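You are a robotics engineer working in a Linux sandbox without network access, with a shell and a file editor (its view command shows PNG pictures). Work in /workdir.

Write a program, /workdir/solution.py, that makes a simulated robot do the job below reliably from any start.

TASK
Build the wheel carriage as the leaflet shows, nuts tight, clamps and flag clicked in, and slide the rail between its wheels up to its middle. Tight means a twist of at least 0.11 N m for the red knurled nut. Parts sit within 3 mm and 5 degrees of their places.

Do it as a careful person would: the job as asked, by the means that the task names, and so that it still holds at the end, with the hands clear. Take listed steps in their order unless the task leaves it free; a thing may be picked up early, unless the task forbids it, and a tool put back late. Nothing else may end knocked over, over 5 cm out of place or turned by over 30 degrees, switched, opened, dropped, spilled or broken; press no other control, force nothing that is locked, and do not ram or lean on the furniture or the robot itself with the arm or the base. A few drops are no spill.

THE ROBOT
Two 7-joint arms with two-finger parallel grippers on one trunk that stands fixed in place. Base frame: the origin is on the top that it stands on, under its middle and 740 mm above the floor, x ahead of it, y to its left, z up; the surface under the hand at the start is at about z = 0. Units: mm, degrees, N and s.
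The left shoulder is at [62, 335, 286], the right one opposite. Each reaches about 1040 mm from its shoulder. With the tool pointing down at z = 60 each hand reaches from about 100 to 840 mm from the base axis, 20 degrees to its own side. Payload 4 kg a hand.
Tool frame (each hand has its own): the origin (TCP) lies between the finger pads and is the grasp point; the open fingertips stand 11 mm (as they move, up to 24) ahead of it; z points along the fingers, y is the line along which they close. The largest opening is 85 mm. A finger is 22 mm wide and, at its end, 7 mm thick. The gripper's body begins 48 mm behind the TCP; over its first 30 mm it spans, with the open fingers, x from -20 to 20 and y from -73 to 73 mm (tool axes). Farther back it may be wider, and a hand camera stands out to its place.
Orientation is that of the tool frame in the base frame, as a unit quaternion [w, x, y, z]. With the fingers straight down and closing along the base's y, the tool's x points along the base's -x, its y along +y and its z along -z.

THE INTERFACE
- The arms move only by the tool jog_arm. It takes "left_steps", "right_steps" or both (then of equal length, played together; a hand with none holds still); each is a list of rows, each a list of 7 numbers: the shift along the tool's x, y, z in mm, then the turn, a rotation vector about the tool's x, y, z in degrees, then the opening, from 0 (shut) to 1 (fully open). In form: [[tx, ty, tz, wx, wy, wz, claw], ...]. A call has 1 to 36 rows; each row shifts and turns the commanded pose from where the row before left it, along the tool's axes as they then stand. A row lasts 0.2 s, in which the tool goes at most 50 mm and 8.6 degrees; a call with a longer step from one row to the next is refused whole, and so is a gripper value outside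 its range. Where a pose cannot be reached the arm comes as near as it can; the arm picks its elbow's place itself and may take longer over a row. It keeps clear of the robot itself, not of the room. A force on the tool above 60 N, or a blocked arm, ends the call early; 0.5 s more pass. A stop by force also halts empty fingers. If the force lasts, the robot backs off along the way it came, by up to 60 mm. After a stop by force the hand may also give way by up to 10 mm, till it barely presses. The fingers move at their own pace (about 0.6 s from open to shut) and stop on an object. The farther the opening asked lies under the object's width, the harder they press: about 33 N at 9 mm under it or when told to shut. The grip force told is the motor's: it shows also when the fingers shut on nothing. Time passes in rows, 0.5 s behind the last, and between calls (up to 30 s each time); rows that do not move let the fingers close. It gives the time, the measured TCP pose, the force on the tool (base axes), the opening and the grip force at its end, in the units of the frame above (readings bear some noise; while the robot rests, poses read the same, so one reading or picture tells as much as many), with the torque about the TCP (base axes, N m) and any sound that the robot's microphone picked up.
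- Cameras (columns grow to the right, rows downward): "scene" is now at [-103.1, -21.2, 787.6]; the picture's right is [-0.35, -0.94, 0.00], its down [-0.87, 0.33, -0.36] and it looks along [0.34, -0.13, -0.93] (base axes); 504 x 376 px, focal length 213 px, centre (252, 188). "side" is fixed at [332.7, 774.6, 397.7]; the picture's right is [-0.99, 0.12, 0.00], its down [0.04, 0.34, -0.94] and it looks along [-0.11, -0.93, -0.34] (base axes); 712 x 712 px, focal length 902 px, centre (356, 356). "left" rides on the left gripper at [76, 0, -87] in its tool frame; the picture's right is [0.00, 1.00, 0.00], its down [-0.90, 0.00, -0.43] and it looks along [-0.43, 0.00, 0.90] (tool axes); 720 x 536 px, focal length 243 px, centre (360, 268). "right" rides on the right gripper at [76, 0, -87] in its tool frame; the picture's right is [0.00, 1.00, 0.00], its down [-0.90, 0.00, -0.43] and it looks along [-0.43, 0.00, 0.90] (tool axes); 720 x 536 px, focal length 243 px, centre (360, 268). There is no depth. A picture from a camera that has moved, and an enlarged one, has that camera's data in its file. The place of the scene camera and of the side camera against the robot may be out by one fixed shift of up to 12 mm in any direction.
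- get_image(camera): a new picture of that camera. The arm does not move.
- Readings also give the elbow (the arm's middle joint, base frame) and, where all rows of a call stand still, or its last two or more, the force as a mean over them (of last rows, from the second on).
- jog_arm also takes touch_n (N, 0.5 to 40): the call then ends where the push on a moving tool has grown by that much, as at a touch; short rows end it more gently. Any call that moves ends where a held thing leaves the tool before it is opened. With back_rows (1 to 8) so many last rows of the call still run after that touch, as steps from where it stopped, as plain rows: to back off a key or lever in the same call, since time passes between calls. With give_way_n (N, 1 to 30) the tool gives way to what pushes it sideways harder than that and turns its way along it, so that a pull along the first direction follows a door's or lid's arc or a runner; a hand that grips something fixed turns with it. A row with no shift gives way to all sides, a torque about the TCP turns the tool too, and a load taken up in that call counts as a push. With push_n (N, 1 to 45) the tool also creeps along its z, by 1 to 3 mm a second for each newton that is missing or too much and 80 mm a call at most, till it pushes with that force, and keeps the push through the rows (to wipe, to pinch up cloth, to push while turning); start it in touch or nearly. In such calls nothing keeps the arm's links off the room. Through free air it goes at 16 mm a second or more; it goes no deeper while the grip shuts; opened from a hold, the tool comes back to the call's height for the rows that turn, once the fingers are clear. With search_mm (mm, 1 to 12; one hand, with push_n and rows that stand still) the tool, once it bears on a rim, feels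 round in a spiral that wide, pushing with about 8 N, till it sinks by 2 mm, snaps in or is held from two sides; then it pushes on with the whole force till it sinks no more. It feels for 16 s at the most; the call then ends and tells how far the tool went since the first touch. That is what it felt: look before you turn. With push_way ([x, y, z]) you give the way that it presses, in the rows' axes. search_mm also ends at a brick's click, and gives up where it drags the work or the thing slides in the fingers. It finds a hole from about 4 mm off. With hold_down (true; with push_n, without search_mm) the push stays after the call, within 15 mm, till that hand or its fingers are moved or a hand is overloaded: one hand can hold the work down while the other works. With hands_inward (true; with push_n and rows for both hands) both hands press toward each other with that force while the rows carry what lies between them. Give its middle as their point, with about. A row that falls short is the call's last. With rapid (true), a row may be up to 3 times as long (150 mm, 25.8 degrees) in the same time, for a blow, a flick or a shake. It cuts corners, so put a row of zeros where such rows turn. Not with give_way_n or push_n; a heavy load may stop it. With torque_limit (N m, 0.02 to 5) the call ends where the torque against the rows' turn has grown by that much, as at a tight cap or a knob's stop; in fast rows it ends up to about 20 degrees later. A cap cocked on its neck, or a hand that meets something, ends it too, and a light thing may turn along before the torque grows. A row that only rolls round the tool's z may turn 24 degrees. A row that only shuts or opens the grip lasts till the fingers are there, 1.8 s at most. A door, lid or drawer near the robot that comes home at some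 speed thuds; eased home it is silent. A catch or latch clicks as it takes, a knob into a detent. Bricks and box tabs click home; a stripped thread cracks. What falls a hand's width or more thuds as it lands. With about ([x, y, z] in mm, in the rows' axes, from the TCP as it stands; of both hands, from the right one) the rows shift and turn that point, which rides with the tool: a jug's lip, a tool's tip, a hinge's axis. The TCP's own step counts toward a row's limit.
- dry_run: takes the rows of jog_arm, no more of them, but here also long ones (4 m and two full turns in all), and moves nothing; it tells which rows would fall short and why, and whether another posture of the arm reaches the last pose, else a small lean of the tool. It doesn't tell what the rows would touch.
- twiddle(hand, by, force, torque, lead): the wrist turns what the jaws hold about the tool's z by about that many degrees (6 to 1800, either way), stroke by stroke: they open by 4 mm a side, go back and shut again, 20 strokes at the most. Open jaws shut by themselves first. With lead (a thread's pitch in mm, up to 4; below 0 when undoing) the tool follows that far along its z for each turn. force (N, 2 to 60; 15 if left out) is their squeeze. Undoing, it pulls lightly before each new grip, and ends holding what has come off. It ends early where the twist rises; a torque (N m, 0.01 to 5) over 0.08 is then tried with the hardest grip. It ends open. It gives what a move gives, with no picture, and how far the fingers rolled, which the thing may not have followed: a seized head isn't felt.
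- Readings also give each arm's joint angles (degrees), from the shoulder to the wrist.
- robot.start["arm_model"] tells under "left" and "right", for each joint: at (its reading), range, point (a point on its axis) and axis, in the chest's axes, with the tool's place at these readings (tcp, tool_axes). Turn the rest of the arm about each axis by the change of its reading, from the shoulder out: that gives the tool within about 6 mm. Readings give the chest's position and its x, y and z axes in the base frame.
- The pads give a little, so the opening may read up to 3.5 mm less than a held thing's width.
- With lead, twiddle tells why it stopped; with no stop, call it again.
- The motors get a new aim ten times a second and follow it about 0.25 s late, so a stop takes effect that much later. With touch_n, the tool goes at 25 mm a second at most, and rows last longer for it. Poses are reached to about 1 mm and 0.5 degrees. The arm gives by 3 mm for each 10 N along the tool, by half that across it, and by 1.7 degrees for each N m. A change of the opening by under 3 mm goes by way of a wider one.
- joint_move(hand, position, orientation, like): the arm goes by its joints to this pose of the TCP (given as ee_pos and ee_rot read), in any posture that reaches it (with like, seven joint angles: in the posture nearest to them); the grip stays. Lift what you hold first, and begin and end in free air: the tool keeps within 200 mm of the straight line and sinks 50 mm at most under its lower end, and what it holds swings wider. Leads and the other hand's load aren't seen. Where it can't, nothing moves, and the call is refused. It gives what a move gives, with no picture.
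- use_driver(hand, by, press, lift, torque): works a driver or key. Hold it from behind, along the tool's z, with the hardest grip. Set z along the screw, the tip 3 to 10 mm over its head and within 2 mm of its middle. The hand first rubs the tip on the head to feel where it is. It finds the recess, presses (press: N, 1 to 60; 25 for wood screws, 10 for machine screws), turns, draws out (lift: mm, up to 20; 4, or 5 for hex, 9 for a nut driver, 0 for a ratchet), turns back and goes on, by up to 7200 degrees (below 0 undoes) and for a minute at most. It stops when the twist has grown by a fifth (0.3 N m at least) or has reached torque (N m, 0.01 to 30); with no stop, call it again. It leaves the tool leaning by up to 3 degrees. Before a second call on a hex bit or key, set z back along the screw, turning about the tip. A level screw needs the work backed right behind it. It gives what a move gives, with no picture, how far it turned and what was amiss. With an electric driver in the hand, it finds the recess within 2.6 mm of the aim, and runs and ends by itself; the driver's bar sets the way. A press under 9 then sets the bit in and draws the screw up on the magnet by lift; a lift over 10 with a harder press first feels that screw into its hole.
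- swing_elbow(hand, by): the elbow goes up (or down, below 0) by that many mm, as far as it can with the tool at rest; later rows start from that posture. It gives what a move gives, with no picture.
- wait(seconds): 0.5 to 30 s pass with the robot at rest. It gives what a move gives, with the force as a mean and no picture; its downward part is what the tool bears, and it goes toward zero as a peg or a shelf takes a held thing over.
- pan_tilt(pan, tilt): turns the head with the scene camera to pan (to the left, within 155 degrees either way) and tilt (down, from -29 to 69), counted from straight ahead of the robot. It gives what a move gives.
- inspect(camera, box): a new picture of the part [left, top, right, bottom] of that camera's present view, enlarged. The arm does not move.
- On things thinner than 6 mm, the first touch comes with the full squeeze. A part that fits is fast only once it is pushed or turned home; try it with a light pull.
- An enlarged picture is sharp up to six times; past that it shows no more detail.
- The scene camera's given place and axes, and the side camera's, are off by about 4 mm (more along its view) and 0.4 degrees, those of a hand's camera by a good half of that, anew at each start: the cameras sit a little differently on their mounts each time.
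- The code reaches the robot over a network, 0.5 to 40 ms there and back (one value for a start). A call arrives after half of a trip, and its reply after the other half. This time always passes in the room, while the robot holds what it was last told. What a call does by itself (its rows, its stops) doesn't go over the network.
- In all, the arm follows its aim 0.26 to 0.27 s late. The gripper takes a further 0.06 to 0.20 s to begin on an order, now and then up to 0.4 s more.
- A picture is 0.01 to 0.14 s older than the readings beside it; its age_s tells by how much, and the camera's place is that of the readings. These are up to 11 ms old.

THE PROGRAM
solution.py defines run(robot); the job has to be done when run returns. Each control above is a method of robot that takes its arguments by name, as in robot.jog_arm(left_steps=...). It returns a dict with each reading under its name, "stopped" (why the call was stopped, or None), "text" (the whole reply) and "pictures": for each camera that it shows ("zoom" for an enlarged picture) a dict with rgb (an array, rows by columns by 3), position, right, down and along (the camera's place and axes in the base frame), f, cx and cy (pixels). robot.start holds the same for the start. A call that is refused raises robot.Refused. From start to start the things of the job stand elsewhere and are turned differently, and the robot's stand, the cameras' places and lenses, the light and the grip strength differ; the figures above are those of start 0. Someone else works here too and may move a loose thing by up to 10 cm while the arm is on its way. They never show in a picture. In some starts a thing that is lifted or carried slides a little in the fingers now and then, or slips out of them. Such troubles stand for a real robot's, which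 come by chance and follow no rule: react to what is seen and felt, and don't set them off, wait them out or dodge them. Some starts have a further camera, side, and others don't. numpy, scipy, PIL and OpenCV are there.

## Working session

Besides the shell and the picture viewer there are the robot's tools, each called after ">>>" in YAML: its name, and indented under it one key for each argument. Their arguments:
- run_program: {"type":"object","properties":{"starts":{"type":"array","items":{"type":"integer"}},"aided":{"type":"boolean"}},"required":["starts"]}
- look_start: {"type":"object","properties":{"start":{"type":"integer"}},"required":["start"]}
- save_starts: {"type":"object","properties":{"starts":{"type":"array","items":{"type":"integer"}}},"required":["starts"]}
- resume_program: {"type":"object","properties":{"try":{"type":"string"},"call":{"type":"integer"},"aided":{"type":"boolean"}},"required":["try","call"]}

Start 0 reads:
time_s: 0.0
left_ee_pos: [452.6, 80.7, 311.0]
left_ee_rot: [0.0, 0.0, 1.0, 0.0]
left_ft_force: [0.2, -1.1, -0.9]
left_torque: [-0.01, 0.03, 0.0]
left_grip_width: 85.4
left_grasp_force: 0.1
left_joint angles: [18.1, 23.4, -21.9, 78.0, 8.6, 80.2, 140.2]
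left_elbow: [218.4, 283.7, 673.3]
right_ee_pos: [409.2, -358.0, 305.7]
right_ee_rot: [0.001, 0.001, 1.0, 0.0]
right_ft_force: [-0.2, -0.6, -0.5]
right_torque: [0.04, -0.01, -0.02]
right_grip_width: 85.2
right_grasp_force: 0.0
right_joint angles: [113.8, -40.2, 76.3, 101.3, 38.9, 89.9, 138.5]
right_elbow: [177.3, -570.8, 611.9]
chest position: [0.1, -0.1, 285.7]
chest axes: [[1.0, -0.0004, 0.0], [0.0004, 1.0, 0.0], [0.0, 0.0, 1.0]]
head pan, tilt: [-20.4, 68.8]
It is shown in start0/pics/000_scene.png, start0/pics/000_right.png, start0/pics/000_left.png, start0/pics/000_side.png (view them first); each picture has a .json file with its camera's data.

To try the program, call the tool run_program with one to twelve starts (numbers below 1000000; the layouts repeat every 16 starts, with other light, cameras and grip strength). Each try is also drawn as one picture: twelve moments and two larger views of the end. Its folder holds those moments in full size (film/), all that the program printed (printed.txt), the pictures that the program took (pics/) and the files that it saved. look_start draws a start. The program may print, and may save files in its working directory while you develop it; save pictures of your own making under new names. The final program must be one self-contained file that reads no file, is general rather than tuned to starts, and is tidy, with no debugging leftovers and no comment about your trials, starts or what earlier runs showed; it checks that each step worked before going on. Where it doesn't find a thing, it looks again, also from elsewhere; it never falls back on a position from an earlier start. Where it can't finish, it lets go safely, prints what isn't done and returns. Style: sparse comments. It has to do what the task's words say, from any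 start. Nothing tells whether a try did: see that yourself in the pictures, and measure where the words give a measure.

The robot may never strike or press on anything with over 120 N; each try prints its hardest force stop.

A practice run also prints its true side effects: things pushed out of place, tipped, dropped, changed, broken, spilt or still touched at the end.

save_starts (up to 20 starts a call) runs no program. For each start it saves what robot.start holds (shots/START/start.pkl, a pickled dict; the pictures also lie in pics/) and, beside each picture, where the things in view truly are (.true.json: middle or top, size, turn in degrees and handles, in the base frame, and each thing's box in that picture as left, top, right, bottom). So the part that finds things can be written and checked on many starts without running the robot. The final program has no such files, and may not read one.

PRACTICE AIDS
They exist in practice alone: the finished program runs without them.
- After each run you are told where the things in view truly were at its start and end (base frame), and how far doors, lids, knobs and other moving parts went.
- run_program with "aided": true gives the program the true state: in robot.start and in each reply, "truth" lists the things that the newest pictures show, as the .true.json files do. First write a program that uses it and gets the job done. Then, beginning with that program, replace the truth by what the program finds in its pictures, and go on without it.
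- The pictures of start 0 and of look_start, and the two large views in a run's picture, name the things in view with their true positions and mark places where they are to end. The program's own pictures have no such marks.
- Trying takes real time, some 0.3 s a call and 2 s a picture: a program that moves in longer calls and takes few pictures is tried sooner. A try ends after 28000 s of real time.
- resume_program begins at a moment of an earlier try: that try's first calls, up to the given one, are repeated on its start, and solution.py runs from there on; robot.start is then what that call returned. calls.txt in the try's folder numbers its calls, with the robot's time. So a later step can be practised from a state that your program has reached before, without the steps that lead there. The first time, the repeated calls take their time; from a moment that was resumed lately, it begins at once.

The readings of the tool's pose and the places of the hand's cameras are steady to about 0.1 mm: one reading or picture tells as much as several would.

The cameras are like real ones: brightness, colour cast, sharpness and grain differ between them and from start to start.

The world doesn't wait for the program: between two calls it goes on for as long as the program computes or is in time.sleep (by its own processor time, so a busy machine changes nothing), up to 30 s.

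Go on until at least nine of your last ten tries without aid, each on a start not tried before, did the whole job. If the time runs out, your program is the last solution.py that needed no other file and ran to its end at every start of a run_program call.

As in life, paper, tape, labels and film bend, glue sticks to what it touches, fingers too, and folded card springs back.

```bash
cd /workdir; ls -laR . | head -50; for f in start0/pics/*.json; do echo $f; cat $f; echo; done; nproc; free -g; python3 -V
```

```text
.:
total 16
drwxr-xr-x  4 agent agent 4096 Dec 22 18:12 .
drwxr-xr-x 22 root  root  4096 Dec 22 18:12 ..
drwxr-xr-x  2 agent agent 4096 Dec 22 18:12 pics
drwxr-xr-x  3 agent agent 4096 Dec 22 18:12 start0

./pics:
total 8
drwxr-xr-x 2 agent agent 4096 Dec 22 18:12 .
drwxr-xr-x 4 agent agent 4096 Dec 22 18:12 ..

./start0:
total 12
drwxr-xr-x 3 agent agent 4096 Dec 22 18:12 .
drwxr-xr-x 4 agent agent 4096 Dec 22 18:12 ..
drwxr-xr-x 2 agent agent 4096 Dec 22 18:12 pics

./start0/pics:
total 1720
drwxr-xr-x 2 agent agent   4096 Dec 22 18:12 .
drwxr-xr-x 3 agent agent   4096 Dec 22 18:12 ..
-rw-r--r-- 1 agent agent    189 Jan  1  1970 000_left.json
-rw-r--r-- 1 agent agent 434166 Jan  1  1970 000_left.png
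-rw-r--r-- 1 agent agent    194 Jan  1  1970 000_right.json
-rw-r--r-- 1 agent agent 450047 Jan  1  1970 000_right.png
-rw-r--r-- 1 agent agent    196 Jan  1  1970 000_scene.json
-rw-r--r-- 1 agent agent 244084 Jan  1  1970 000_scene.png
-rw-r--r-- 1 agent agent    195 Jan  1  1970 000_side.json
-rw-r--r-- 1 agent agent 603353 Jan  1  1970 000_side.png
start0/pics/000_left.json
{"position": [377.4, 80.1, 398.0], "right": [0.0002, 1.0, -0.0002], "down": [0.9028, -0.0001, 0.43], "along": [0.43, -0.0002, -0.9028], "f": 243.4, "cx": 360.0, "cy": 268.0, "age_s": 0.077}
start0/pics/000_right.json
{"position": [333.1, -357.8, 392.9], "right": [0.001, 1.0, -0.0003], "down": [0.9023, -0.0008, 0.4312], "along": [0.4312, -0.0008, -0.9023], "f": 243.4, "cx": 360.0, "cy": 268.0, "age_s": 0.093}
start0/pics/000_scene.json
{"position": [-103.1, -21.2, 787.6], "right": [-0.3497, -0.9369, 0.0], "down": [-0.8732, 0.3259, -0.3624], "along": [0.3395, -0.1267, -0.932], "f": 213.4, "cx": 252.0, "cy": 188.0, "age_s": 0.098}
start0/pics/000_side.json
{"position": [332.7, 774.6, 397.7], "right": [-0.9928, 0.1199, 0.0], "down": [0.0413, 0.3416, -0.9389], "along": [-0.1126, -0.9321, -0.3441], "f": 902.2, "cx": 356.0, "cy": 356.0, "age_s": 0.089}
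2
               total        used        free      shared  buff/cache   available
Mem:               3           0           3           0           0           3
Swap:              0           0           0
Python 3.13.15
```

View /workdir/start0/pics/000_scene.png

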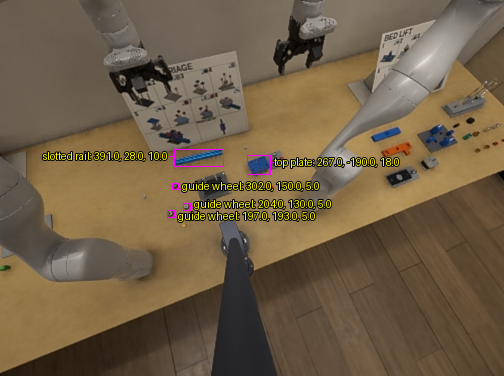

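View /workdir/start0/pics/000_right.png

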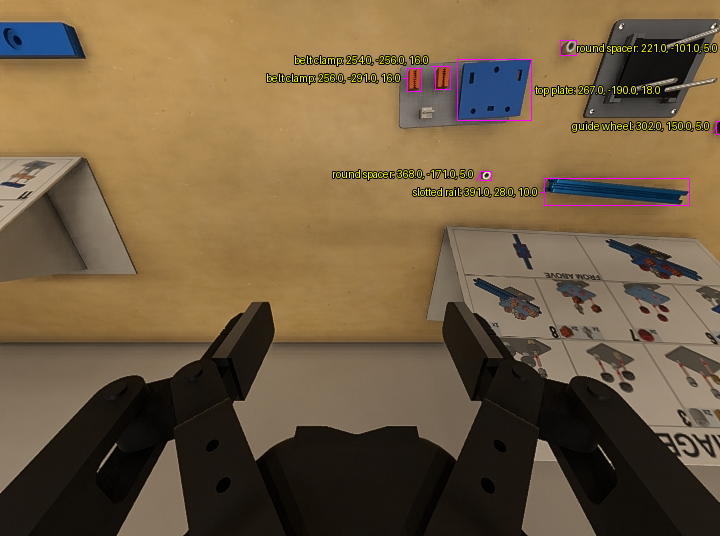

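View /workdir/start0/pics/000_left.png

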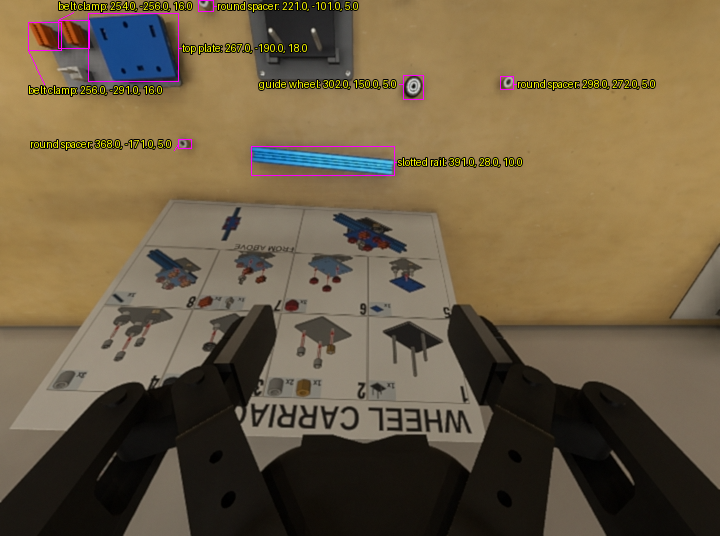

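View /workdir/start0/pics/000_side.png

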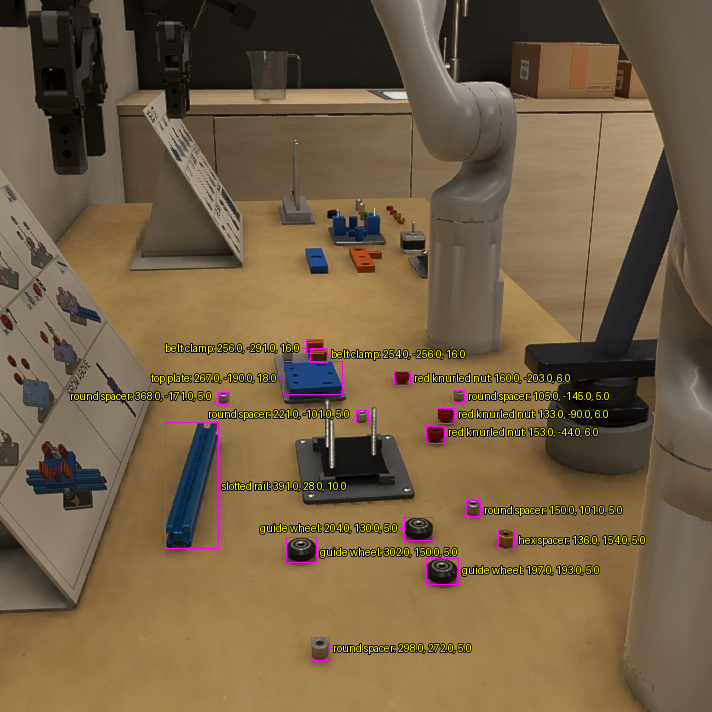

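>>> save_starts:
  starts: [0,1,2,3,4,5,6,7,8,9,10,11,12,13,14,15]

```text
shots/0: start.pkl, pics/000_scene.true.json, pics/000_right.true.json, pics/000_left.true.json, pics/000_side.true.json
shots/1: start.pkl, pics/000_scene.true.json, pics/000_right.true.json, pics/000_left.true.json, pics/000_side.true.json
shots/2: start.pkl, pics/000_scene.true.json, pics/000_right.true.json, pics/000_left.true.json, pics/000_side.true.json
shots/3: start.pkl, pics/000_scene.true.json, pics/000_right.true.json, pics/000_left.true.json, pics/000_side.true.json
shots/4: start.pkl, pics/000_scene.true.json, pics/000_right.true.json, pics/000_left.true.json, pics/000_side.true.json
shots/5: start.pkl, pics/000_scene.true.json, pics/000_right.true.json, pics/000_left.true.json, pics/000_side.true.json
shots/6: start.pkl, pics/000_scene.true.json, pics/000_right.true.json, pics/000_left.true.json, pics/000_side.true.json
shots/7: start.pkl, pics/000_scene.true.json, pics/000_right.true.json, pics/000_left.true.json, pics/000_side.true.json
shots/8: start.pkl, pics/000_scene.true.json, pics/000_right.true.json, pics/000_left.true.json, pics/000_side.true.json
shots/9: start.pkl, pics/000_scene.true.json, pics/000_right.true.json, pics/000_left.true.json, pics/000_side.true.json
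shots/10: start.pkl, pics/000_scene.true.json, pics/000_right.true.json, pics/000_left.true.json, pics/000_side.true.json
shots/11: start.pkl, pics/000_scene.true.json, pics/000_right.true.json, pics/000_left.true.json, pics/000_side.true.json
shots/12: start.pkl, pics/000_scene.true.json, pics/000_right.true.json, pics/000_left.true.json, pics/000_side.true.json
shots/13: start.pkl, pics/000_scene.true.json, pics/000_right.true.json, pics/000_left.true.json, pics/000_side.true.json
shots/14: start.pkl, pics/000_scene.true.json, pics/000_right.true.json, pics/000_left.true.json, pics/000_side.true.json
shots/15: start.pkl, pics/000_scene.true.json, pics/000_right.true.json, pics/000_left.true.json, pics/000_side.true.json
```

>>> look_start:
  start: 1

```text
time_s: 0.0
left_ee_pos: [478.5, 404.9, 325.8]
left_ee_rot: [0.0, 0.0, 1.0, 0.0]
left_ft_force: [0.3, 1.0, -0.4]
left_torque: [0.02, -0.01, -0.03]
left_grip_width: 85.2
left_grasp_force: 0.0
left_joint angles: [34.4, 24.9, 68.4, 85.7, -23.1, 85.0, -145.9]
left_elbow: [217.4, 234.3, 666.2]
right_ee_pos: [445.2, -115.4, 256.1]
right_ee_rot: [0.001, 0.0, 1.0, 0.0]
right_ft_force: [0.2, -0.1, 0.0]
right_torque: [-0.03, 0.02, 0.01]
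right_grip_width: 85.0
right_grasp_force: 0.1
right_joint angles: [6.1, 24.2, -33.4, 89.9, 13.9, 70.1, 138.0]
right_elbow: [230.5, -318.1, 670.5]
chest position: [-0.0, 0.2, 285.9]
chest axes: [[1.0, 0.0, 0.0], [0.0, 1.0, 0.0], [0.0, 0.0, 1.0]]
head pan, tilt: [7.9, 64.5]
pictures: runs/002_start1/pics/000_scene.png, runs/002_start1/pics/000_right.png, runs/002_start1/pics/000_left.png, runs/002_start1/pics/000_side.png
```

```bash
cd /workdir; ls shots/0 shots/0/pics; for c in side scene right left; do echo $c; cat shots/0/pics/000_$c.true.json; echo; done; python3 -c "
import pickle
d=pickle.load(open('shots/0/start.pkl','rb'))
for k,v in d.items():
    if k=='pictures': print(k,{a:{kk:(vv.shape if kk=='rgb' else vv) for kk,vv in b.items()} for a,b in v.items()})
    else: print(k,repr(v))
"; pip list 2>/dev/null
```

```text
shots/0:
pics
start.pkl

shots/0/pics:
000_left.json
000_left.png
000_left.true.json
000_right.json
000_right.png
000_right.true.json
000_scene.json
000_scene.png
000_scene.true.json
000_side.json
000_side.png
000_side.true.json
side
{"time_s": 0.0, "things": [{"name": "round spacer", "centre": [105.0, -145.0, 5.0], "size": [12.0, 12.0, 10.0], "yaw": -13.0, "tilt": 0, "foot_top_z": [0.0, 10.0], "box": [453, 390, 464, 402]}, {"name": "guide wheel", "centre": [204.0, 130.0, 5.0], "size": [24.0, 24.0, 10.0], "yaw": 12.0, "tilt": 0, "foot_top_z": [0.0, 10.0], "box": [404, 517, 433, 540]}, {"name": "round spacer", "centre": [368.0, -171.0, 5.0], "size": [12.0, 12.0, 10.0], "yaw": -142.0, "tilt": 0, "foot_top_z": [0.0, 10.0], "box": [218, 392, 229, 404]}, {"name": "round spacer", "centre": [150.0, 101.0, 5.0], "size": [12.0, 12.0, 10.0], "yaw": -128.0, "tilt": 0, "foot_top_z": [0.0, 10.0], "box": [466, 500, 480, 516]}, {"name": "guide wheel", "centre":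 [302.0, 150.0, 5.0], "size": [24.0, 24.0, 10.0], "yaw": -77.0, "tilt": 0, "foot_top_z": [0.0, 10.0], "box": [286, 537, 316, 562]}, {"name": "round spacer", "centre": [221.0, -101.0, 5.0], "size": [12.0, 12.0, 10.0], "yaw": 37.0, "tilt": 0, "foot_top_z": [0.0, 10.0], "box": [356, 410, 368, 423]}, {"name": "guide wheel", "centre": [197.0, 193.0, 5.0], "size": [24.0, 24.0, 10.0], "yaw": -104.0, "tilt": 0, "foot_top_z": [0.0, 10.0], "box": [426, 558, 458, 584]}, {"name": "round spacer", "centre": [298.0, 272.0, 5.0], "size": [12.0, 12.0, 10.0], "yaw": -90.0, "tilt": 0, "foot_top_z": [0.0, 10.0], "box": [311, 637, 329, 660]}, {"name": "hex spacer", "centre": [136.0, 154.0, 5.0], "size": [12.0, 14.0, 10.0], "yaw": -16.0, "tilt": 0, "foot_top_z": [0.0, 10.0], "box": [498, 529, 514, 549]}, {"name": "top plate", "centre": [267.0, -190.0, 18.0], "size": [80.0, 58.0, 6.0], "yaw": -87.0, "tilt": 0, "foot_top_z": [15.0, 21.0], "box": [283, 361, 342, 394]}, {"name": "slotted rail", "centre": [391.0, 28.0, 10.0], "size": [200.0, 20.0, 20.0], "yaw": -95.0, "tilt": 0, "foot_top_z": [0.0, 20.0], "box": [165, 422, 218, 548]}, {"name": "red knurled nut", "centre": [153.0, -44.0, 6.0], "size": [18.0, 18.0, 12.0], "yaw": -106.0, "tilt": 0, "foot_top_z": [0.0, 12.0], "box": [426, 426, 444, 443]}, {"name": "red knurled nut", "centre": [133.0, -90.0, 6.0], "size": [18.0, 18.0, 12.0], "yaw": 38.0, "tilt": 0, "foot_top_z": [0.0, 12.0], "box": [437, 408, 454, 423]}, {"name": "red knurled nut", "centre": [160.0, -203.0, 6.0], "size": [18.0, 18.0, 12.0], "yaw": -102.0, "tilt": 0, "foot_top_z": [0.0, 12.0], "box": [394, 371, 410, 385]}, {"name": "belt clamp", "centre": [254.0, -256.0, 16.0], "size": [13.0, 20.0, 20.0], "yaw": -87.0, "tilt": 0, "foot_top_z": [6.0, 26.0], "box": [310, 348, 327, 362]},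 {"name": "belt clamp", "centre": [256.0, -291.0, 16.0], "size": [13.0, 20.0, 20.0], "yaw": -87.0, "tilt": 0, "foot_top_z": [6.0, 26.0], "box": [306, 339, 323, 353]}]}
scene
{"time_s": 0.0, "things": [{"name": "round spacer", "centre": [105.0, -145.0, 5.0], "size": [12.0, 12.0, 10.0], "yaw": -13.0, "tilt": 0, "foot_top_z": [0.0, 10.0]}, {"name": "guide wheel", "centre": [204.0, 130.0, 5.0], "size": [24.0, 24.0, 10.0], "yaw": 12.0, "tilt": 0, "foot_top_z": [0.0, 10.0], "box": [183, 203, 190, 210]}, {"name": "round spacer", "centre": [368.0, -171.0, 5.0], "size": [12.0, 12.0, 10.0], "yaw": -142.0, "tilt": 0, "foot_top_z": [0.0, 10.0]}, {"name": "round spacer", "centre": [150.0, 101.0, 5.0], "size": [12.0, 12.0, 10.0], "yaw": -128.0, "tilt": 0, "foot_top_z": [0.0, 10.0]}, {"name": "guide wheel", "centre": [302.0, 150.0, 5.0], "size": [24.0, 24.0, 10.0], "yaw": -77.0, "tilt": 0, "foot_top_z": [0.0, 10.0], "box": [172, 183, 178, 189]}, {"name": "round spacer", "centre": [221.0, -101.0, 5.0], "size": [12.0, 12.0, 10.0], "yaw": 37.0, "tilt": 0, "foot_top_z": [0.0, 10.0]}, {"name": "guide wheel", "centre": [197.0, 193.0, 5.0], "size": [24.0, 24.0, 10.0], "yaw": -104.0, "tilt": 0, "foot_top_z": [0.0, 10.0], "box": [167, 210, 174, 217]}, {"name": "round spacer", "centre": [298.0, 272.0, 5.0], "size": [12.0, 12.0, 10.0], "yaw": -90.0, "tilt": 0, "foot_top_z": [0.0, 10.0]}, {"name": "hex spacer", "centre": [136.0, 154.0, 5.0], "size": [12.0, 14.0, 10.0], "yaw": -16.0, "tilt": 0, "foot_top_z": [0.0, 10.0]}, {"name": "top plate", "centre": [267.0, -190.0, 18.0], "size": [80.0, 58.0, 6.0], "yaw": -87.0, "tilt": 0, "foot_top_z": [15.0, 21.0], "box": [247, 155, 270, 174]}, {"name": "slotted rail", "centre": [391.0, 28.0, 10.0], "size": [200.0, 20.0, 20.0], "yaw": -95.0, "tilt": 0, "foot_top_z":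 [0.0, 20.0], "box": [174, 149, 223, 166]}, {"name": "red knurled nut", "centre": [153.0, -44.0, 6.0], "size": [18.0, 18.0, 12.0], "yaw": -106.0, "tilt": 0, "foot_top_z": [0.0, 12.0]}, {"name": "red knurled nut", "centre": [133.0, -90.0, 6.0], "size": [18.0, 18.0, 12.0], "yaw": 38.0, "tilt": 0, "foot_top_z": [0.0, 12.0]}, {"name": "red knurled nut", "centre": [160.0, -203.0, 6.0], "size": [18.0, 18.0, 12.0], "yaw": -102.0, "tilt": 0, "foot_top_z": [0.0, 12.0]}, {"name": "belt clamp", "centre": [254.0, -256.0, 16.0], "size": [13.0, 20.0, 20.0], "yaw": -87.0, "tilt": 0, "foot_top_z": [6.0, 26.0]}, {"name": "belt clamp", "centre": [256.0, -291.0, 16.0], "size": [13.0, 20.0, 20.0], "yaw": -87.0, "tilt": 0, "foot_top_z": [6.0, 26.0]}]}
right
{"time_s": 0.0, "things": [{"name": "round spacer", "centre": [105.0, -145.0, 5.0], "size": [12.0, 12.0, 10.0], "yaw": -13.0, "tilt": 0, "foot_top_z": [0.0, 10.0]}, {"name": "guide wheel", "centre": [204.0, 130.0, 5.0], "size": [24.0, 24.0, 10.0], "yaw": 12.0, "tilt": 0, "foot_top_z": [0.0, 10.0]}, {"name": "round spacer", "centre": [368.0, -171.0, 5.0], "size": [12.0, 12.0, 10.0], "yaw": -142.0, "tilt": 0, "foot_top_z": [0.0, 10.0], "box": [480, 171, 491, 180]}, {"name": "round spacer", "centre": [150.0, 101.0, 5.0], "size": [12.0, 12.0, 10.0], "yaw": -128.0, "tilt": 0, "foot_top_z": [0.0, 10.0]}, {"name": "guide wheel", "centre": [302.0, 150.0, 5.0], "size": [24.0, 24.0, 10.0], "yaw": -77.0, "tilt": 0, "foot_top_z": [0.0, 10.0], "box": [716, 121, 720, 134]}, {"name": "round spacer", "centre": [221.0, -101.0, 5.0], "size": [12.0, 12.0, 10.0], "yaw": 37.0, "tilt": 0, "foot_top_z": [0.0, 10.0], "box": [560, 40, 576, 55]}, {"name": "guide wheel", "centre": [197.0, 193.0, 5.0], "size": [24.0, 24.0, 10.0], "yaw": -104.0, "tilt": 0, "foot_top_z":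 [0.0, 10.0]}, {"name": "round spacer", "centre": [298.0, 272.0, 5.0], "size": [12.0, 12.0, 10.0], "yaw": -90.0, "tilt": 0, "foot_top_z": [0.0, 10.0]}, {"name": "hex spacer", "centre": [136.0, 154.0, 5.0], "size": [12.0, 14.0, 10.0], "yaw": -16.0, "tilt": 0, "foot_top_z": [0.0, 10.0]}, {"name": "top plate", "centre": [267.0, -190.0, 18.0], "size": [80.0, 58.0, 6.0], "yaw": -87.0, "tilt": 0, "foot_top_z": [15.0, 21.0], "box": [457, 59, 531, 120]}, {"name": "slotted rail", "centre": [391.0, 28.0, 10.0], "size": [200.0, 20.0, 20.0], "yaw": -95.0, "tilt": 0, "foot_top_z": [0.0, 20.0], "box": [544, 178, 689, 205]}, {"name": "red knurled nut", "centre": [153.0, -44.0, 6.0], "size": [18.0, 18.0, 12.0], "yaw": -106.0, "tilt": 0, "foot_top_z": [0.0, 12.0]}, {"name": "red knurled nut", "centre": [133.0, -90.0, 6.0], "size": [18.0, 18.0, 12.0], "yaw": 38.0, "tilt": 0, "foot_top_z": [0.0, 12.0]}, {"name": "red knurled nut", "centre": [160.0, -203.0, 6.0], "size": [18.0, 18.0, 12.0], "yaw": -102.0, "tilt": 0, "foot_top_z": [0.0, 12.0]}, {"name": "belt clamp", "centre": [254.0, -256.0, 16.0], "size": [13.0, 20.0, 20.0], "yaw": -87.0, "tilt": 0, "foot_top_z": [6.0, 26.0], "box": [435, 66, 450, 89]}, {"name": "belt clamp", "centre": [256.0, -291.0, 16.0], "size": [13.0, 20.0, 20.0], "yaw": -87.0, "tilt": 0, "foot_top_z": [6.0, 26.0], "box": [407, 68, 421, 91]}]}
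left
{"time_s": 0.0, "things": [{"name": "round spacer", "centre": [105.0, -145.0, 5.0], "size": [12.0, 12.0, 10.0], "yaw": -13.0, "tilt": 0, "foot_top_z": [0.0, 10.0]}, {"name": "guide wheel", "centre": [204.0, 130.0, 5.0], "size": [24.0, 24.0, 10.0], "yaw": 12.0, "tilt": 0, "foot_top_z": [0.0, 10.0]}, {"name": "round spacer", "centre": [368.0, -171.0, 5.0], "size": [12.0, 12.0, 10.0], "yaw": -142.0, "tilt": 0, "foot_top_z": [0.0, 10.0], "box": [178, 139, 191, 148]}, {"name": "round spacer", "centre": [150.0, 101.0, 5.0], "size": [12.0, 12.0, 10.0], "yaw": -128.0, "tilt": 0, "foot_top_z": [0.0, 10.0]}, {"name": "guide wheel", "centre": [302.0, 150.0, 5.0], "size": [24.0, 24.0, 10.0], "yaw": -77.0, "tilt": 0, "foot_top_z": [0.0, 10.0], "box": [403, 75, 423, 99]}, {"name": "round spacer", "centre": [221.0, -101.0, 5.0], "size": [12.0, 12.0, 10.0], "yaw": 37.0, "tilt": 0, "foot_top_z": [0.0, 10.0], "box": [198, 0, 213, 11]}, {"name": "guide wheel", "centre": [197.0, 193.0, 5.0], "size": [24.0, 24.0, 10.0], "yaw": -104.0, "tilt": 0, "foot_top_z": [0.0, 10.0]}, {"name": "round spacer", "centre": [298.0, 272.0, 5.0], "size": [12.0, 12.0, 10.0], "yaw": -90.0, "tilt": 0, "foot_top_z": [0.0, 10.0], "box": [500, 76, 513, 89]}, {"name": "hex spacer", "centre": [136.0, 154.0, 5.0], "size": [12.0, 14.0, 10.0], "yaw": -16.0, "tilt": 0, "foot_top_z": [0.0, 10.0]}, {"name": "top plate", "centre": [267.0, -190.0, 18.0], "size": [80.0, 58.0, 6.0], "yaw": -87.0, "tilt": 0, "foot_top_z": [15.0, 21.0], "box": [88, 13, 178, 81]}, {"name": "slotted rail", "centre": [391.0, 28.0, 10.0], "size": [200.0, 20.0, 20.0], "yaw": -95.0, "tilt": 0, "foot_top_z": [0.0, 20.0], "box": [251, 146, 394, 175]}, {"name": "red knurled nut", "centre": [153.0, -44.0, 6.0], "size": [18.0, 18.0, 12.0], "yaw": -106.0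, "tilt": 0, "foot_top_z": [0.0, 12.0]}, {"name": "red knurled nut", "centre": [133.0, -90.0, 6.0], "size": [18.0, 18.0, 12.0], "yaw": 38.0, "tilt": 0, "foot_top_z": [0.0, 12.0]}, {"name": "red knurled nut", "centre": [160.0, -203.0, 6.0], "size": [18.0, 18.0, 12.0], "yaw": -102.0, "tilt": 0, "foot_top_z": [0.0, 12.0]}, {"name": "belt clamp", "centre": [254.0, -256.0, 16.0], "size": [13.0, 20.0, 20.0], "yaw": -87.0, "tilt": 0, "foot_top_z": [6.0, 26.0], "box": [58, 20, 89, 48]}, {"name": "belt clamp", "centre": [256.0, -291.0, 16.0], "size": [13.0, 20.0, 20.0], "yaw": -87.0, "tilt": 0, "foot_top_z": [6.0, 26.0], "box": [28, 22, 61, 50]}]}
stopped None
text 'time_s: 0.0\nleft_ee_pos: [452.6, 80.7, 311.0]\nleft_ee_rot: [0.0, 0.0, 1.0, 0.0]\nleft_ft_force: [0.2, -1.1, -0.9]\nleft_torque: [-0.01, 0.03, 0.0]\nleft_grip_width: 85.4\nleft_grasp_force: 0.1\nleft_joint angles: [18.1, 23.4, -21.9, 78.0, 8.6, 80.2, 140.2]\nleft_elbow: [218.4, 283.7, 673.3]\nright_ee_pos: [409.2, -358.0, 305.7]\nright_ee_rot: [0.001, 0.001, 1.0, 0.0]\nright_ft_force: [-0.2, -0.6, -0.5]\nright_torque: [0.04, -0.01, -0.02]\nright_grip_width: 85.2\nright_grasp_force: 0.0\nright_joint angles: [113.8, -40.2, 76.3, 101.3, 38.9, 89.9, 138.5]\nright_elbow: [177.3, -570.8, 611.9]\nchest position: [0.1, -0.1, 285.7]\nchest axes: [[1.0, -0.0004, 0.0], [0.0004, 1.0, 0.0], [0.0, 0.0, 1.0]]\nhead pan, tilt: [-20.4, 68.8]'
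time_s 0.0
left_ee_pos [452.6, 80.7, 311.0]
left_ee_rot [0.0, 0.0, 1.0, 0.0]
left_ft_force [0.2, -1.1, -0.9]
left_torque [-0.01, 0.03, 0.0]
left_grip_width 85.4
left_grasp_force 0.1
left_joint angles [18.1, 23.4, -21.9, 78.0, 8.6, 80.2, 140.2]
left_elbow [218.4, 283.7, 673.3]
right_ee_pos [409.2, -358.0, 305.7]
right_ee_rot [0.001, 0.001, 1.0, 0.0]
right_ft_force [-0.2, -0.6, -0.5]
right_torque [0.04, -0.01, -0.02]
right_grip_width 85.2
right_grasp_force 0.0
right_joint angles [113.8, -40.2, 76.3, 101.3, 38.9, 89.9, 138.5]
right_elbow [177.3, -570.8, 611.9]
chest position [0.1, -0.1, 285.7]
chest axes [[1.0, -0.0004, 0.0], [0.0004, 1.0, 0.0], [0.0, 0.0, 1.0]]
head pan, tilt [-20.4, 68.8]
pictures {'scene': {'position': array([-103.1,  -21.2,  787.6]), 'right': array([-0.3497, -0.9369,  0.    ]), 'down': array([-0.8732,  0.3259, -0.3624]), 'along': array([ 0.3395, -0.1267, -0.932 ]), 'f': 213.4, 'cx': 252.0, 'cy': 188.0, 'age_s': 0.098, 'rgb': (376, 504, 3)}, 'right': {'position': array([ 333.1, -357.8,  392.9]), 'right': array([ 1.e-03,  1.e+00, -3.e-04]), 'down': array([ 9.023e-01, -8.000e-04,  4.312e-01]), 'along': array([ 4.312e-01, -8.000e-04, -9.023e-01]), 'f': 243.4, 'cx': 360.0, 'cy': 268.0, 'age_s': 0.093, 'rgb': (536, 720, 3)}, 'left': {'position': array([377.4,  80.1, 398. ]), 'right': array([ 2.e-04,  1.e+00, -2.e-04]), 'down': array([ 9.028e-01, -1.000e-04,  4.300e-01]), 'along': array([ 4.300e-01, -2.000e-04, -9.028e-01]), 'f': 243.4, 'cx': 360.0, 'cy': 268.0, 'age_s': 0.077, 'rgb': (536, 720, 3)}, 'side': {'position': array([332.7, 774.6, 397.7]), 'right': array([-0.9928,  0.1199,  0.    ]), 'down': array([ 0.0413,  0.3416, -0.9389]), 'along': array([-0.1126, -0.9321, -0.3441]), 'f': 902.2, 'cx': 356.0, 'cy': 356.0, 'age_s': 0.089, 'rgb': (712, 712, 3)}}
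arm_model {'left': {'at': [18.1, 23.42, -21.85, 77.96, 8.63, 80.25, 140.24], 'range': [[-175.0, 175.0], [-126.0, 126.0], [-175.0, 175.0], [2.0, 145.0], [-175.0, 175.0], [-117.0, 117.0], [-175.0, 175.0]], 'point': [[60.0, 330.0, -128.3], [61.7, 335.1, 0.0], [143.1, 315.2, 193.1], [218.7, 284.3, 387.1], [372.7, 147.9, 352.7], [452.8, 80.9, 334.7], [452.7, 80.8, 167.3]], 'axis': [[0.0, 0.0, -1.0], [0.3107, 0.9505, 0.0], [0.3778, -0.1235, 0.9176], [0.613, 0.7761, -0.1479], [0.7574, -0.6306, -0.1695], [0.6398, 0.7685, 0.0], [0.0, 0.0, -1.0]], 'slides': [False, False, False, False, False, False, False], 'tcp': [452.7, 80.8, 25.2], 'tool_axes': [[-1.0, 0.0003, 0.0], [0.0003, 1.0, 0.0], [0.0, 0.0, -1.0]]}, 'right': {'at': [113.77, -40.21, 76.29, 101.32, 38.88, 89.95, 138.46], 'range': [[-175.0, 175.0], [-126.0, 126.0], [-175.0, 175.0], [2.0, 145.0], [-175.0, 175.0], [-117.0, 117.0], [-175.0, 175.0]], 'point': [[60.0, -330.0, -128.3], [64.9, -327.8, 0.0], [125.5, -449.6, 160.7], [176.9, -570.1, 325.4], [329.8, -428.4, 329.4], [409.1, -358.1, 329.4], [409.2, -357.9, 162.0]], 'axis': [[0.0, 0.0, 1.0], [-0.9152, -0.403, 0.0], [-0.2602, 0.5908, -0.7637], [-0.5159, 0.5836, 0.6272], [-0.7493, -0.6622, -0.0001], [-0.6622, 0.7493, -0.0007], [-0.0012, -0.0002, 1.0]], 'slides': [False, False, False, False, False, False, False], 'tcp': [409.3, -357.9, 19.9], 'tool_axes': [[-1.0, 0.0013, -0.0012], [0.0013, 1.0, 0.0002], [0.0012, 0.0002, -1.0]]}}
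```

View /workdir/runs/002_start1/pics/000_side.png

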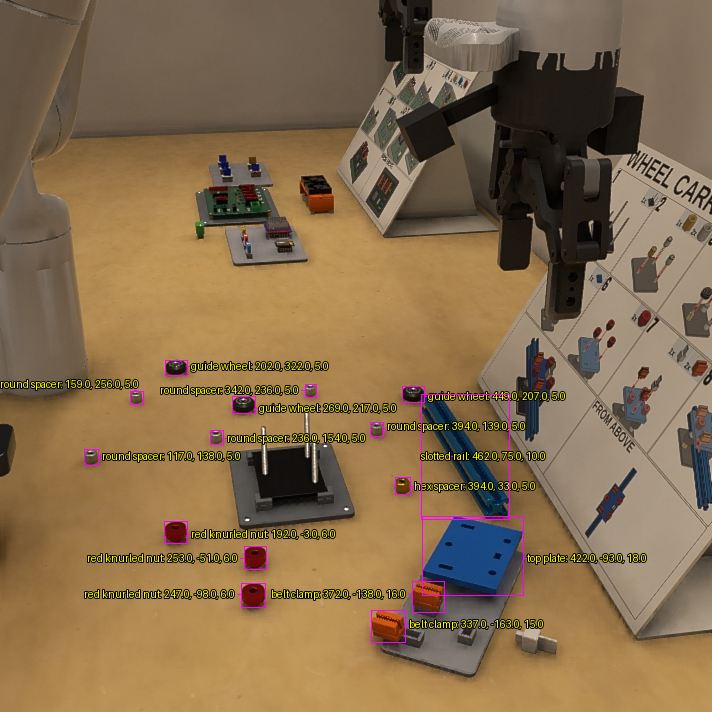

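View /workdir/runs/002_start1/pics/000_scene.png

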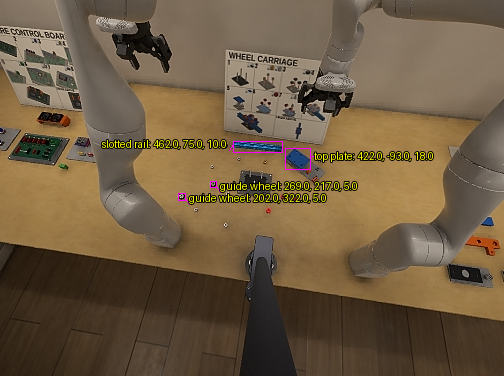

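```bash
cd /workdir; mkdir -p v; cat > mont.py <<'E'
import sys
from PIL import Image, ImageDraw
def mont(files,out,cols,scale=1.0,labels=None):
    ims=[Image.open(f).convert('RGB') if isinstance(f,str) else f for f in files]
    ims=[i.resize((int(i.width*scale),int(i.height*scale)),Image.LANCZOS) for i in ims]
    w=max(i.width for i in ims);h=max(i.height for i in ims)
    rows=(len(ims)+cols-1)//cols
    M=Image.new('RGB',(w*cols,h*rows))
    for k,i in enumerate(ims):
        if labels: ImageDraw.Draw(i).text((4,4),str(labels[k]),fill=(0,255,0))
        M.paste(i,((k%cols)*w,(k//cols)*h))
    M.save(out)
if __name__=='__main__':
    mont(sys.argv[4:],sys.argv[1],int(sys.argv[2]),float(sys.argv[3]),labels=[f[-22:] for f in sys.argv[4:]])
E
for g in "0 1 2 3" "4 5 6 7" "8 9 10 11" "12 13 14 15"; do set -- $g; python3 mont.py v/side_$1.png 2 1 shots/$1/pics/000_side.png shots/$2/pics/000_side.png shots/$3/pics/000_side.png shots/$4/pics/000_side.png; done
python3 - <<'E'
import json,pickle
for s in range(16):
    d=pickle.load(open(f'shots/{s}/start.pkl','rb'))
    print('---',s,d['left_ee_pos'],d['right_ee_pos'],d['head pan, tilt'],d['chest position'], d['arm_model']['left']['point'][1],d['arm_model']['right']['point'][1],[ (k,round(p['f'])) for k,p in d['pictures'].items()])
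    th={}
    for c in ['side','scene','left','right']:
        for t in json.load(open(f'shots/{s}/pics/000_{c}.true.json'))['things']:
            th[(t['name'],tuple(t['centre']))]=t
    by={}
    for (n,c),t in th.items(): by.setdefault(n,[]).append(t)
    for n in sorted(by): print('  ',n,' '.join(f"({t['centre'][0]:.0f},{t['centre'][1]:.0f},{t['centre'][2]:.0f}|{t['yaw']:.0f},{t['tilt']})" for t in by[n]),by[n][0]['size'])
E
```

```text
--- 0 [452.6, 80.7, 311.0] [409.2, -358.0, 305.7] [-20.4, 68.8] [0.1, -0.1, 285.7] [61.7, 335.1, 0.0] [64.9, -327.8, 0.0] [('scene', 213), ('right', 243), ('left', 243), ('side', 902)]
   belt clamp (254,-256,16|-87,0) (256,-291,16|-87,0) [13.0, 20.0, 20.0]
   guide wheel (204,130,5|12,0) (302,150,5|-77,0) (197,193,5|-104,0) [24.0, 24.0, 10.0]
   hex spacer (136,154,5|-16,0) [12.0, 14.0, 10.0]
   red knurled nut (153,-44,6|-106,0) (133,-90,6|38,0) (160,-203,6|-102,0) [18.0, 18.0, 12.0]
   round spacer (105,-145,5|-13,0) (368,-171,5|-142,0) (150,101,5|-128,0) (221,-101,5|37,0) (298,272,5|-90,0) [12.0, 12.0, 10.0]
   slotted rail (391,28,10|-95,0) [200.0, 20.0, 20.0]
   top plate (267,-190,18|-87,0) [80.0, 58.0, 6.0]
--- 1 [478.5, 404.9, 325.8] [445.2, -115.4, 256.1] [7.9, 64.5] [-0.0, 0.2, 285.9] [63.0, 334.4, 0.0] [60.6, -335.3, 0.0] [('scene', 233), ('right', 243), ('left', 243), ('side', 978)]
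   belt clamp (372,-138,16|-124,0) (337,-163,15|50,9) [13.0, 20.0, 20.0]
   guide wheel (269,217,5|-66,0) (449,207,5|-67,0) (202,322,5|-57,0) [24.0, 24.0, 10.0]
   hex spacer (394,33,5|-174,0) [12.0, 14.0, 10.0]
   red knurled nut (253,-51,6|-58,0) (192,-3,6|-105,0) (247,-98,6|-124,0) [18.0, 18.0, 12.0]
   round spacer (394,139,5|-9,0) (236,154,5|-169,0) (342,236,5|103,0) (159,256,5|151,0) (117,138,5|29,0) [12.0, 12.0, 10.0]
   slotted rail (462,75,10|-89,0) [200.0, 20.0, 20.0]
   top plate (422,-93,18|-124,0) [80.0, 58.0, 6.0]
--- 2 [535.9, 90.5, 258.7] [435.8, -324.9, 257.6] [-9.0, 67.2] [0.1, -0.1, 285.7] [61.0, 335.3, 0.0] [55.8, -333.4, 0.0] [('scene', 236), ('right', 243), ('left', 243), ('side', 891)]
   belt clamp (295,-237,16|-102,0) (288,-271,16|-102,0) [13.0, 20.0, 20.0]
   guide wheel (257,136,5|-111,0) (334,184,5|-125,0) (419,243,5|-83,0) [24.0, 24.0, 10.0]
   hex spacer (450,323,5|176,0) [12.0, 14.0, 10.0]
   red knurled nut (58,-56,6|-159,0) (201,-112,6|-115,0) (104,-189,6|-53,0) [18.0, 18.0, 12.0]
   round spacer (151,-115,5|-127,0) (74,36,5|93,0) (315,117,5|57,0) (294,-74,5|21,0) (256,232,5|-72,0) [12.0, 12.0, 10.0]
   slotted rail (400,47,10|-81,0) [200.0, 20.0, 20.0]
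   top plate (324,-176,18|-102,0) [80.0, 58.0, 6.0]
--- 3 [374.9, -28.4, 277.6] [404.2, -463.6, 282.1] [-14.1, 62.4] [0.0, -0.0, 285.9] [63.5, 334.1, 0.0] [62.1, -335.0, 0.0] [('scene', 190), ('right', 243), ('left', 243), ('side', 978)]
   belt clamp (475,-356,16|-57,0) (494,-386,16|-57,0) [13.0, 20.0, 20.0]
   guide wheel (267,-95,5|79,0) (171,-202,5|-27,0) (129,-88,5|-78,0) [24.0, 24.0, 10.0]
   hex spacer (282,64,5|-64,0) [12.0, 14.0, 10.0]
   red knurled nut (413,-371,6|-53,0) (347,-422,6|-78,0) (312,-473,6|-22,0) [18.0, 18.0, 12.0]
   round spacer (245,-48,5|-144,0) (247,-321,5|-107,0) (270,-166,5|-71,0) (315,-403,5|-143,0) (371,-30,5|7,0) [12.0, 12.0, 10.0]
   slotted rail (418,-134,10|-49,0) [200.0, 20.0, 20.0]
   top plate (453,-293,18|-57,0) [80.0, 58.0, 6.0]
--- 4 [451.2, -87.6, 281.8] [443.4, -607.9, 251.8] [-26.7, 58.0] [0.0, 0.0, 285.8] [64.0, 333.6, 0.0] [57.9, -335.0, 0.0] [('scene', 193), ('right', 243), ('left', 243), ('side', 948)]
   belt clamp (637,-382,16|-33,0) (666,-402,16|-33,0) [13.0, 20.0, 20.0]
   guide wheel (402,-134,5|-60,0) (328,-137,5|-24,0) (241,-57,5|-48,0) [24.0, 24.0, 10.0]
   hex spacer (512,-210,5|-136,0) [12.0, 14.0, 10.0]
   red knurled nut (380,-448,6|-177,0) (418,-466,6|-22,0) (551,-437,6|-56,0) [18.0, 18.0, 12.0]
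   round spacer (267,-327,5|108,0) (170,-61,5|-84,0) (271,-199,5|150,0) (377,37,5|-128,0) (309,-207,5|-101,0) [12.0, 12.0, 10.0]
   slotted rail (476,-112,10|-43,0) [200.0, 20.0, 20.0]
   top plate (591,-333,18|-33,0) [80.0, 58.0, 6.0]
--- 5 [543.0, 21.4, 301.4] [420.2, -344.9, 302.8] [-13.8, 64.5] [0.0, 0.1, 285.8] [62.3, 334.9, 0.0] [64.7, -327.5, 0.0] [('scene', 226), ('right', 243), ('left', 243), ('side', 969)]
   belt clamp (311,-239,16|-99,0) (306,-274,16|-99,0) [13.0, 20.0, 20.0]
   guide wheel (191,176,5|-64,0) (256,113,5|-74,0) (293,179,5|-37,0) [24.0, 24.0, 10.0]
   hex spacer (125,24,5|-48,0) [12.0, 14.0, 10.0]
   red knurled nut (68,-33,6|-106,0) (103,-129,6|-90,0) (172,-89,6|-80,0) [18.0, 18.0, 12.0]
   round spacer (249,-119,5|30,0) (233,-158,5|78,0) (115,-74,5|162,0) (88,63,5|-20,0) (312,90,5|87,0) [12.0, 12.0, 10.0]
   slotted rail (359,62,10|-81,0) [200.0, 20.0, 20.0]
   top plate (337,-178,18|-99,0) [80.0, 58.0, 6.0]
--- 6 [375.9, -15.6, 250.3] [506.5, -535.3, 270.1] [-40.6, 67.3] [0.1, 0.1, 286.0] [64.1, 333.5, 0.0] [60.0, -335.4, 0.0] [('scene', 210), ('right', 243), ('left', 243), ('side', 972)]
   belt clamp (545,-456,16|-29,0) (576,-473,16|-29,0) [13.0, 20.0, 20.0]
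   guide wheel (319,-151,5|-171,0) (254,-137,5|147,0) (231,-91,5|-45,0) [24.0, 24.0, 10.0]
   hex spacer (252,-234,5|-166,0) [12.0, 14.0, 10.0]
   red knurled nut (228,-445,6|39,0) (374,-393,6|-75,0) (312,-438,6|-83,0) [18.0, 18.0, 12.0]
   round spacer (265,-49,5|110,0) (519,-218,5|11,0) (107,-94,5|-51,0) (90,-172,5|-26,0) (432,-254,5|153,0) [12.0, 12.0, 10.0]
   slotted rail (415,-145,10|-50,0) [200.0, 20.0, 20.0]
   top plate (496,-410,18|-29,0) [80.0, 58.0, 6.0]
--- 7 [368.8, -73.7, 356.8] [356.9, -537.6, 334.4] [-17.9, 58.4] [0.1, 0.0, 285.7] [64.3, 333.3, 0.0] [58.8, -335.2, 0.0] [('scene', 230), ('right', 243), ('left', 243), ('side', 890)]
   belt clamp (553,-350,16|-61,0) (569,-381,16|-61,0) [13.0, 20.0, 20.0]
   guide wheel (251,-242,5|-44,0) (281,-87,5|-73,0) (204,-62,5|-32,0) [24.0, 24.0, 10.0]
   hex spacer (298,-307,5|-59,0) [12.0, 14.0, 10.0]
   red knurled nut (383,-411,6|-67,0) (352,-371,6|-13,0) (462,-510,6|-49,0) [18.0, 18.0, 12.0]
   round spacer (457,-346,5|21,0) (274,-332,5|163,0) (422,-160,5|37,0) (319,-151,5|-112,0) (361,-10,5|-157,0) [12.0, 12.0, 10.0]
   slotted rail (489,-106,10|-41,0) [200.0, 20.0, 20.0]
   top plate (535,-286,18|-61,0) [80.0, 58.0, 6.0]
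--- 8 [403.7, 220.3, 341.9] [443.4, -121.6, 311.9] [-4.8, 64.1] [-0.1, 0.0, 285.7] [56.6, 334.2, 0.0] [60.2, -335.4, 0.0] [('scene', 205), ('right', 243), ('left', 243), ('side', 978)]
   belt clamp (263,-253,16|-88,0) (264,-288,16|-88,0) [13.0, 20.0, 20.0]
   guide wheel (218,168,5|149,0) (323,172,5|-57,0) (373,248,5|-60,0) [24.0, 24.0, 10.0]
   hex spacer (382,57,5|11,0) [12.0, 14.0, 10.0]
   red knurled nut (216,-98,6|-83,0) (161,-26,6|-61,0) (184,-137,6|-80,0) [18.0, 18.0, 12.0]
   round spacer (390,188,5|-100,0) (352,8,5|-62,0) (311,214,5|-20,0) (154,140,5|67,0) (444,273,5|169,0) [12.0, 12.0, 10.0]
   slotted rail (434,61,10|-93,0) [200.0, 20.0, 20.0]
   top plate (277,-187,18|-88,0) [80.0, 58.0, 6.0]
--- 9 [540.7, -54.4, 295.2] [412.0, -629.7, 301.6] [-33.7, 53.1] [0.1, -0.1, 285.5] [63.6, 334.0, 0.0] [57.0, -334.5, 0.0] [('scene', 191), ('right', 243), ('left', 243), ('side', 978)]
   belt clamp (480,-373,16|-70,0) (492,-406,16|-70,0) [13.0, 20.0, 20.0]
   guide wheel (221,-158,5|-20,0) (160,-132,5|-33,0) (186,-36,5|-17,0) [24.0, 24.0, 10.0]
   hex spacer (267,17,5|129,0) [12.0, 14.0, 10.0]
   red knurled nut (362,-382,6|-155,0) (188,-458,6|-37,0) (407,-477,6|-12,0) [18.0, 18.0, 12.0]
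   round spacer (184,-514,5|58,0) (288,-493,5|-112,0) (320,-200,5|80,0) (328,-414,5|-153,0) (213,-334,5|110,0) [12.0, 12.0, 10.0]
   slotted rail (352,-142,10|-46,0) [200.0, 20.0, 20.0]
   top plate (472,-306,18|-70,0) [80.0, 58.0, 6.0]
--- 10 [538.1, -73.7, 292.4] [400.1, -614.0, 287.3] [-3.0, 56.1] [-0.0, 0.0, 285.7] [63.5, 334.1, 0.0] [57.2, -334.6, 0.0] [('scene', 194), ('right', 243), ('left', 243), ('side', 705)]
   belt clamp (527,-283,16|-52,0) (549,-310,16|-52,0) [13.0, 20.0, 20.0]
   guide wheel (183,-85,5|-80,0) (261,-57,5|-63,0) (176,-17,5|-82,0) [24.0, 24.0, 10.0]
   hex spacer (220,23,5|144,0) [12.0, 14.0, 10.0]
   red knurled nut (379,-275,6|-71,0) (443,-318,6|-24,0) (475,-382,6|-10,0) [18.0, 18.0, 12.0]
   round spacer (198,-154,5|-8,0) (353,-103,5|144,0) (168,-283,5|-165,0) (420,-156,5|-56,0) (271,92,5|28,0) [12.0, 12.0, 10.0]
   slotted rail (408,-55,10|-39,0) [200.0, 20.0, 20.0]
   top plate (500,-222,18|-52,0) [80.0, 58.0, 6.0]
--- 11 [440.5, 131.7, 273.1] [428.3, -167.0, 263.8] [-9.1, 68.8] [-0.1, -0.1, 286.0] [60.7, 335.3, 0.0] [59.2, -335.3, 0.0] [('scene', 234), ('right', 243), ('left', 243), ('side', 882)]
   belt clamp (334,-227,16|-96,0) (287,-253,7|77,90) [13.0, 20.0, 20.0]
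   guide wheel (268,113,5|113,0) (353,181,5|-117,0) (322,234,5|-90,0) [24.0, 24.0, 10.0]
   hex spacer (105,35,5|-6,0) [12.0, 14.0, 10.0]
   red knurled nut (127,-78,6|-93,0) (198,-94,6|15,0) (149,-221,6|20,0) [18.0, 18.0, 12.0]
   round spacer (254,-107,5|-107,0) (277,163,5|-10,0) (276,308,5|-95,0) (205,116,5|49,0) (435,188,5|-179,0) [12.0, 12.0, 10.0]
   slotted rail (427,43,10|-87,0) [200.0, 20.0, 20.0]
   top plate (356,-164,18|-96,0) [80.0, 58.0, 6.0]
--- 12 [537.4, -79.7, 287.5] [430.9, -584.9, 298.1] [-13.5, 62.6] [0.1, 0.0, 285.6] [63.5, 334.1, 0.0] [58.3, -335.1, 0.0] [('scene', 195), ('right', 243), ('left', 243), ('side', 880)]
   belt clamp (515,-303,16|-36,0) (581,-345,10|37,90) [13.0, 20.0, 20.0]
   guide wheel (162,-175,5|-6,0) (129,-68,5|-138,0) (208,-87,5|-71,0) [24.0, 24.0, 10.0]
   hex spacer (90,-1,5|-150,0) [12.0, 14.0, 10.0]
   red knurled nut (256,-380,6|-43,0) (333,-291,6|-51,0) (285,-361,6|-45,0) [18.0, 18.0, 12.0]
   round spacer (444,-392,5|106,0) (321,-147,5|161,0) (357,-167,5|-99,0) (336,-14,5|-169,0) (165,-104,5|23,0) [12.0, 12.0, 10.0]
   slotted rail (284,-40,10|-39,0) [200.0, 20.0, 20.0]
   top plate (472,-252,18|-36,0) [80.0, 58.0, 6.0]
--- 13 [417.4, 193.1, 317.6] [489.6, -236.3, 322.0] [10.7, 63.3] [0.2, -0.2, 285.7] [59.7, 335.4, 0.0] [57.5, -334.8, 0.0] [('scene', 200), ('right', 243), ('left', 243), ('side', 910)]
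   belt clamp (192,-289,16|-99,0) (187,-324,16|-99,0) [13.0, 20.0, 20.0]
   guide wheel (302,-53,5|81,0) (189,146,5|-116,0) (329,220,5|-72,0) [24.0, 24.0, 10.0]
   hex spacer (245,99,5|151,0) [12.0, 14.0, 10.0]
   red knurled nut (47,-181,6|144,0) (103,-92,6|-64,0) (91,-192,6|-108,0) [18.0, 18.0, 12.0]
   round spacer (185,275,5|139,0) (115,-158,5|81,0) (80,208,5|-112,0) (348,-61,5|14,0) (262,-128,5|66,0) [12.0, 12.0, 10.0]
   slotted rail (331,83,10|-93,0) [200.0, 20.0, 20.0]
   top plate (219,-227,18|-99,0) [80.0, 58.0, 6.0]
--- 14 [376.4, 4.9, 275.7] [468.4, -577.7, 275.7] [-6.8, 67.0] [-0.2, 0.0, 285.6] [63.6, 334.0, 0.0] [58.7, -335.2, 0.0] [('scene', 199), ('right', 243), ('left', 243), ('side', 928)]
   belt clamp (241,-257,16|-119,0) (207,-284,15|-31,0) [13.0, 20.0, 20.0]
   guide wheel (254,66,5|-87,0) (223,141,5|25,0) (284,167,5|-56,0) [24.0, 24.0, 10.0]
   hex spacer (63,-78,5|-85,0) [12.0, 14.0, 10.0]
   red knurled nut (160,-141,6|-81,0) (147,-195,6|-54,0) (94,-142,6|-98,0) [18.0, 18.0, 12.0]
   round spacer (281,-52,5|-170,0) (204,67,5|26,0) (272,-125,5|19,0) (110,-105,5|77,0) (148,92,5|178,0) [12.0, 12.0, 10.0]
   slotted rail (360,30,10|-90,0) [200.0, 20.0, 20.0]
   top plate (286,-208,18|-119,0) [80.0, 58.0, 6.0]
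--- 15 [409.5, 357.7, 325.1] [376.0, -8.6, 264.7] [21.8, 55.4] [0.0, 0.2, 285.8] [64.9, 327.8, 0.0] [63.8, -333.8, 0.0] [('scene', 208), ('right', 243), ('left', 243), ('side', 813)]
   belt clamp (193,42,16|-156,0) (161,28,16|-156,0) [13.0, 20.0, 20.0]
   guide wheel (420,297,5|32,0) (461,192,5|-111,0) (537,265,5|-170,0) [24.0, 24.0, 10.0]
   hex spacer (243,305,5|155,0) [12.0, 14.0, 10.0]
   red knurled nut (165,195,6|-152,0) (216,154,6|-154,0) (122,124,6|-128,0) [18.0, 18.0, 12.0]
   round spacer (375,-1,5|-12,0) (375,333,5|-62,0) (367,283,5|-127,0) (587,277,5|-10,0) (583,376,5|-41,0) [12.0, 12.0, 10.0]
   slotted rail (487,125,10|-122,0) [200.0, 20.0, 20.0]
   top plate (259,54,18|-156,0) [80.0, 58.0, 6.0]
```

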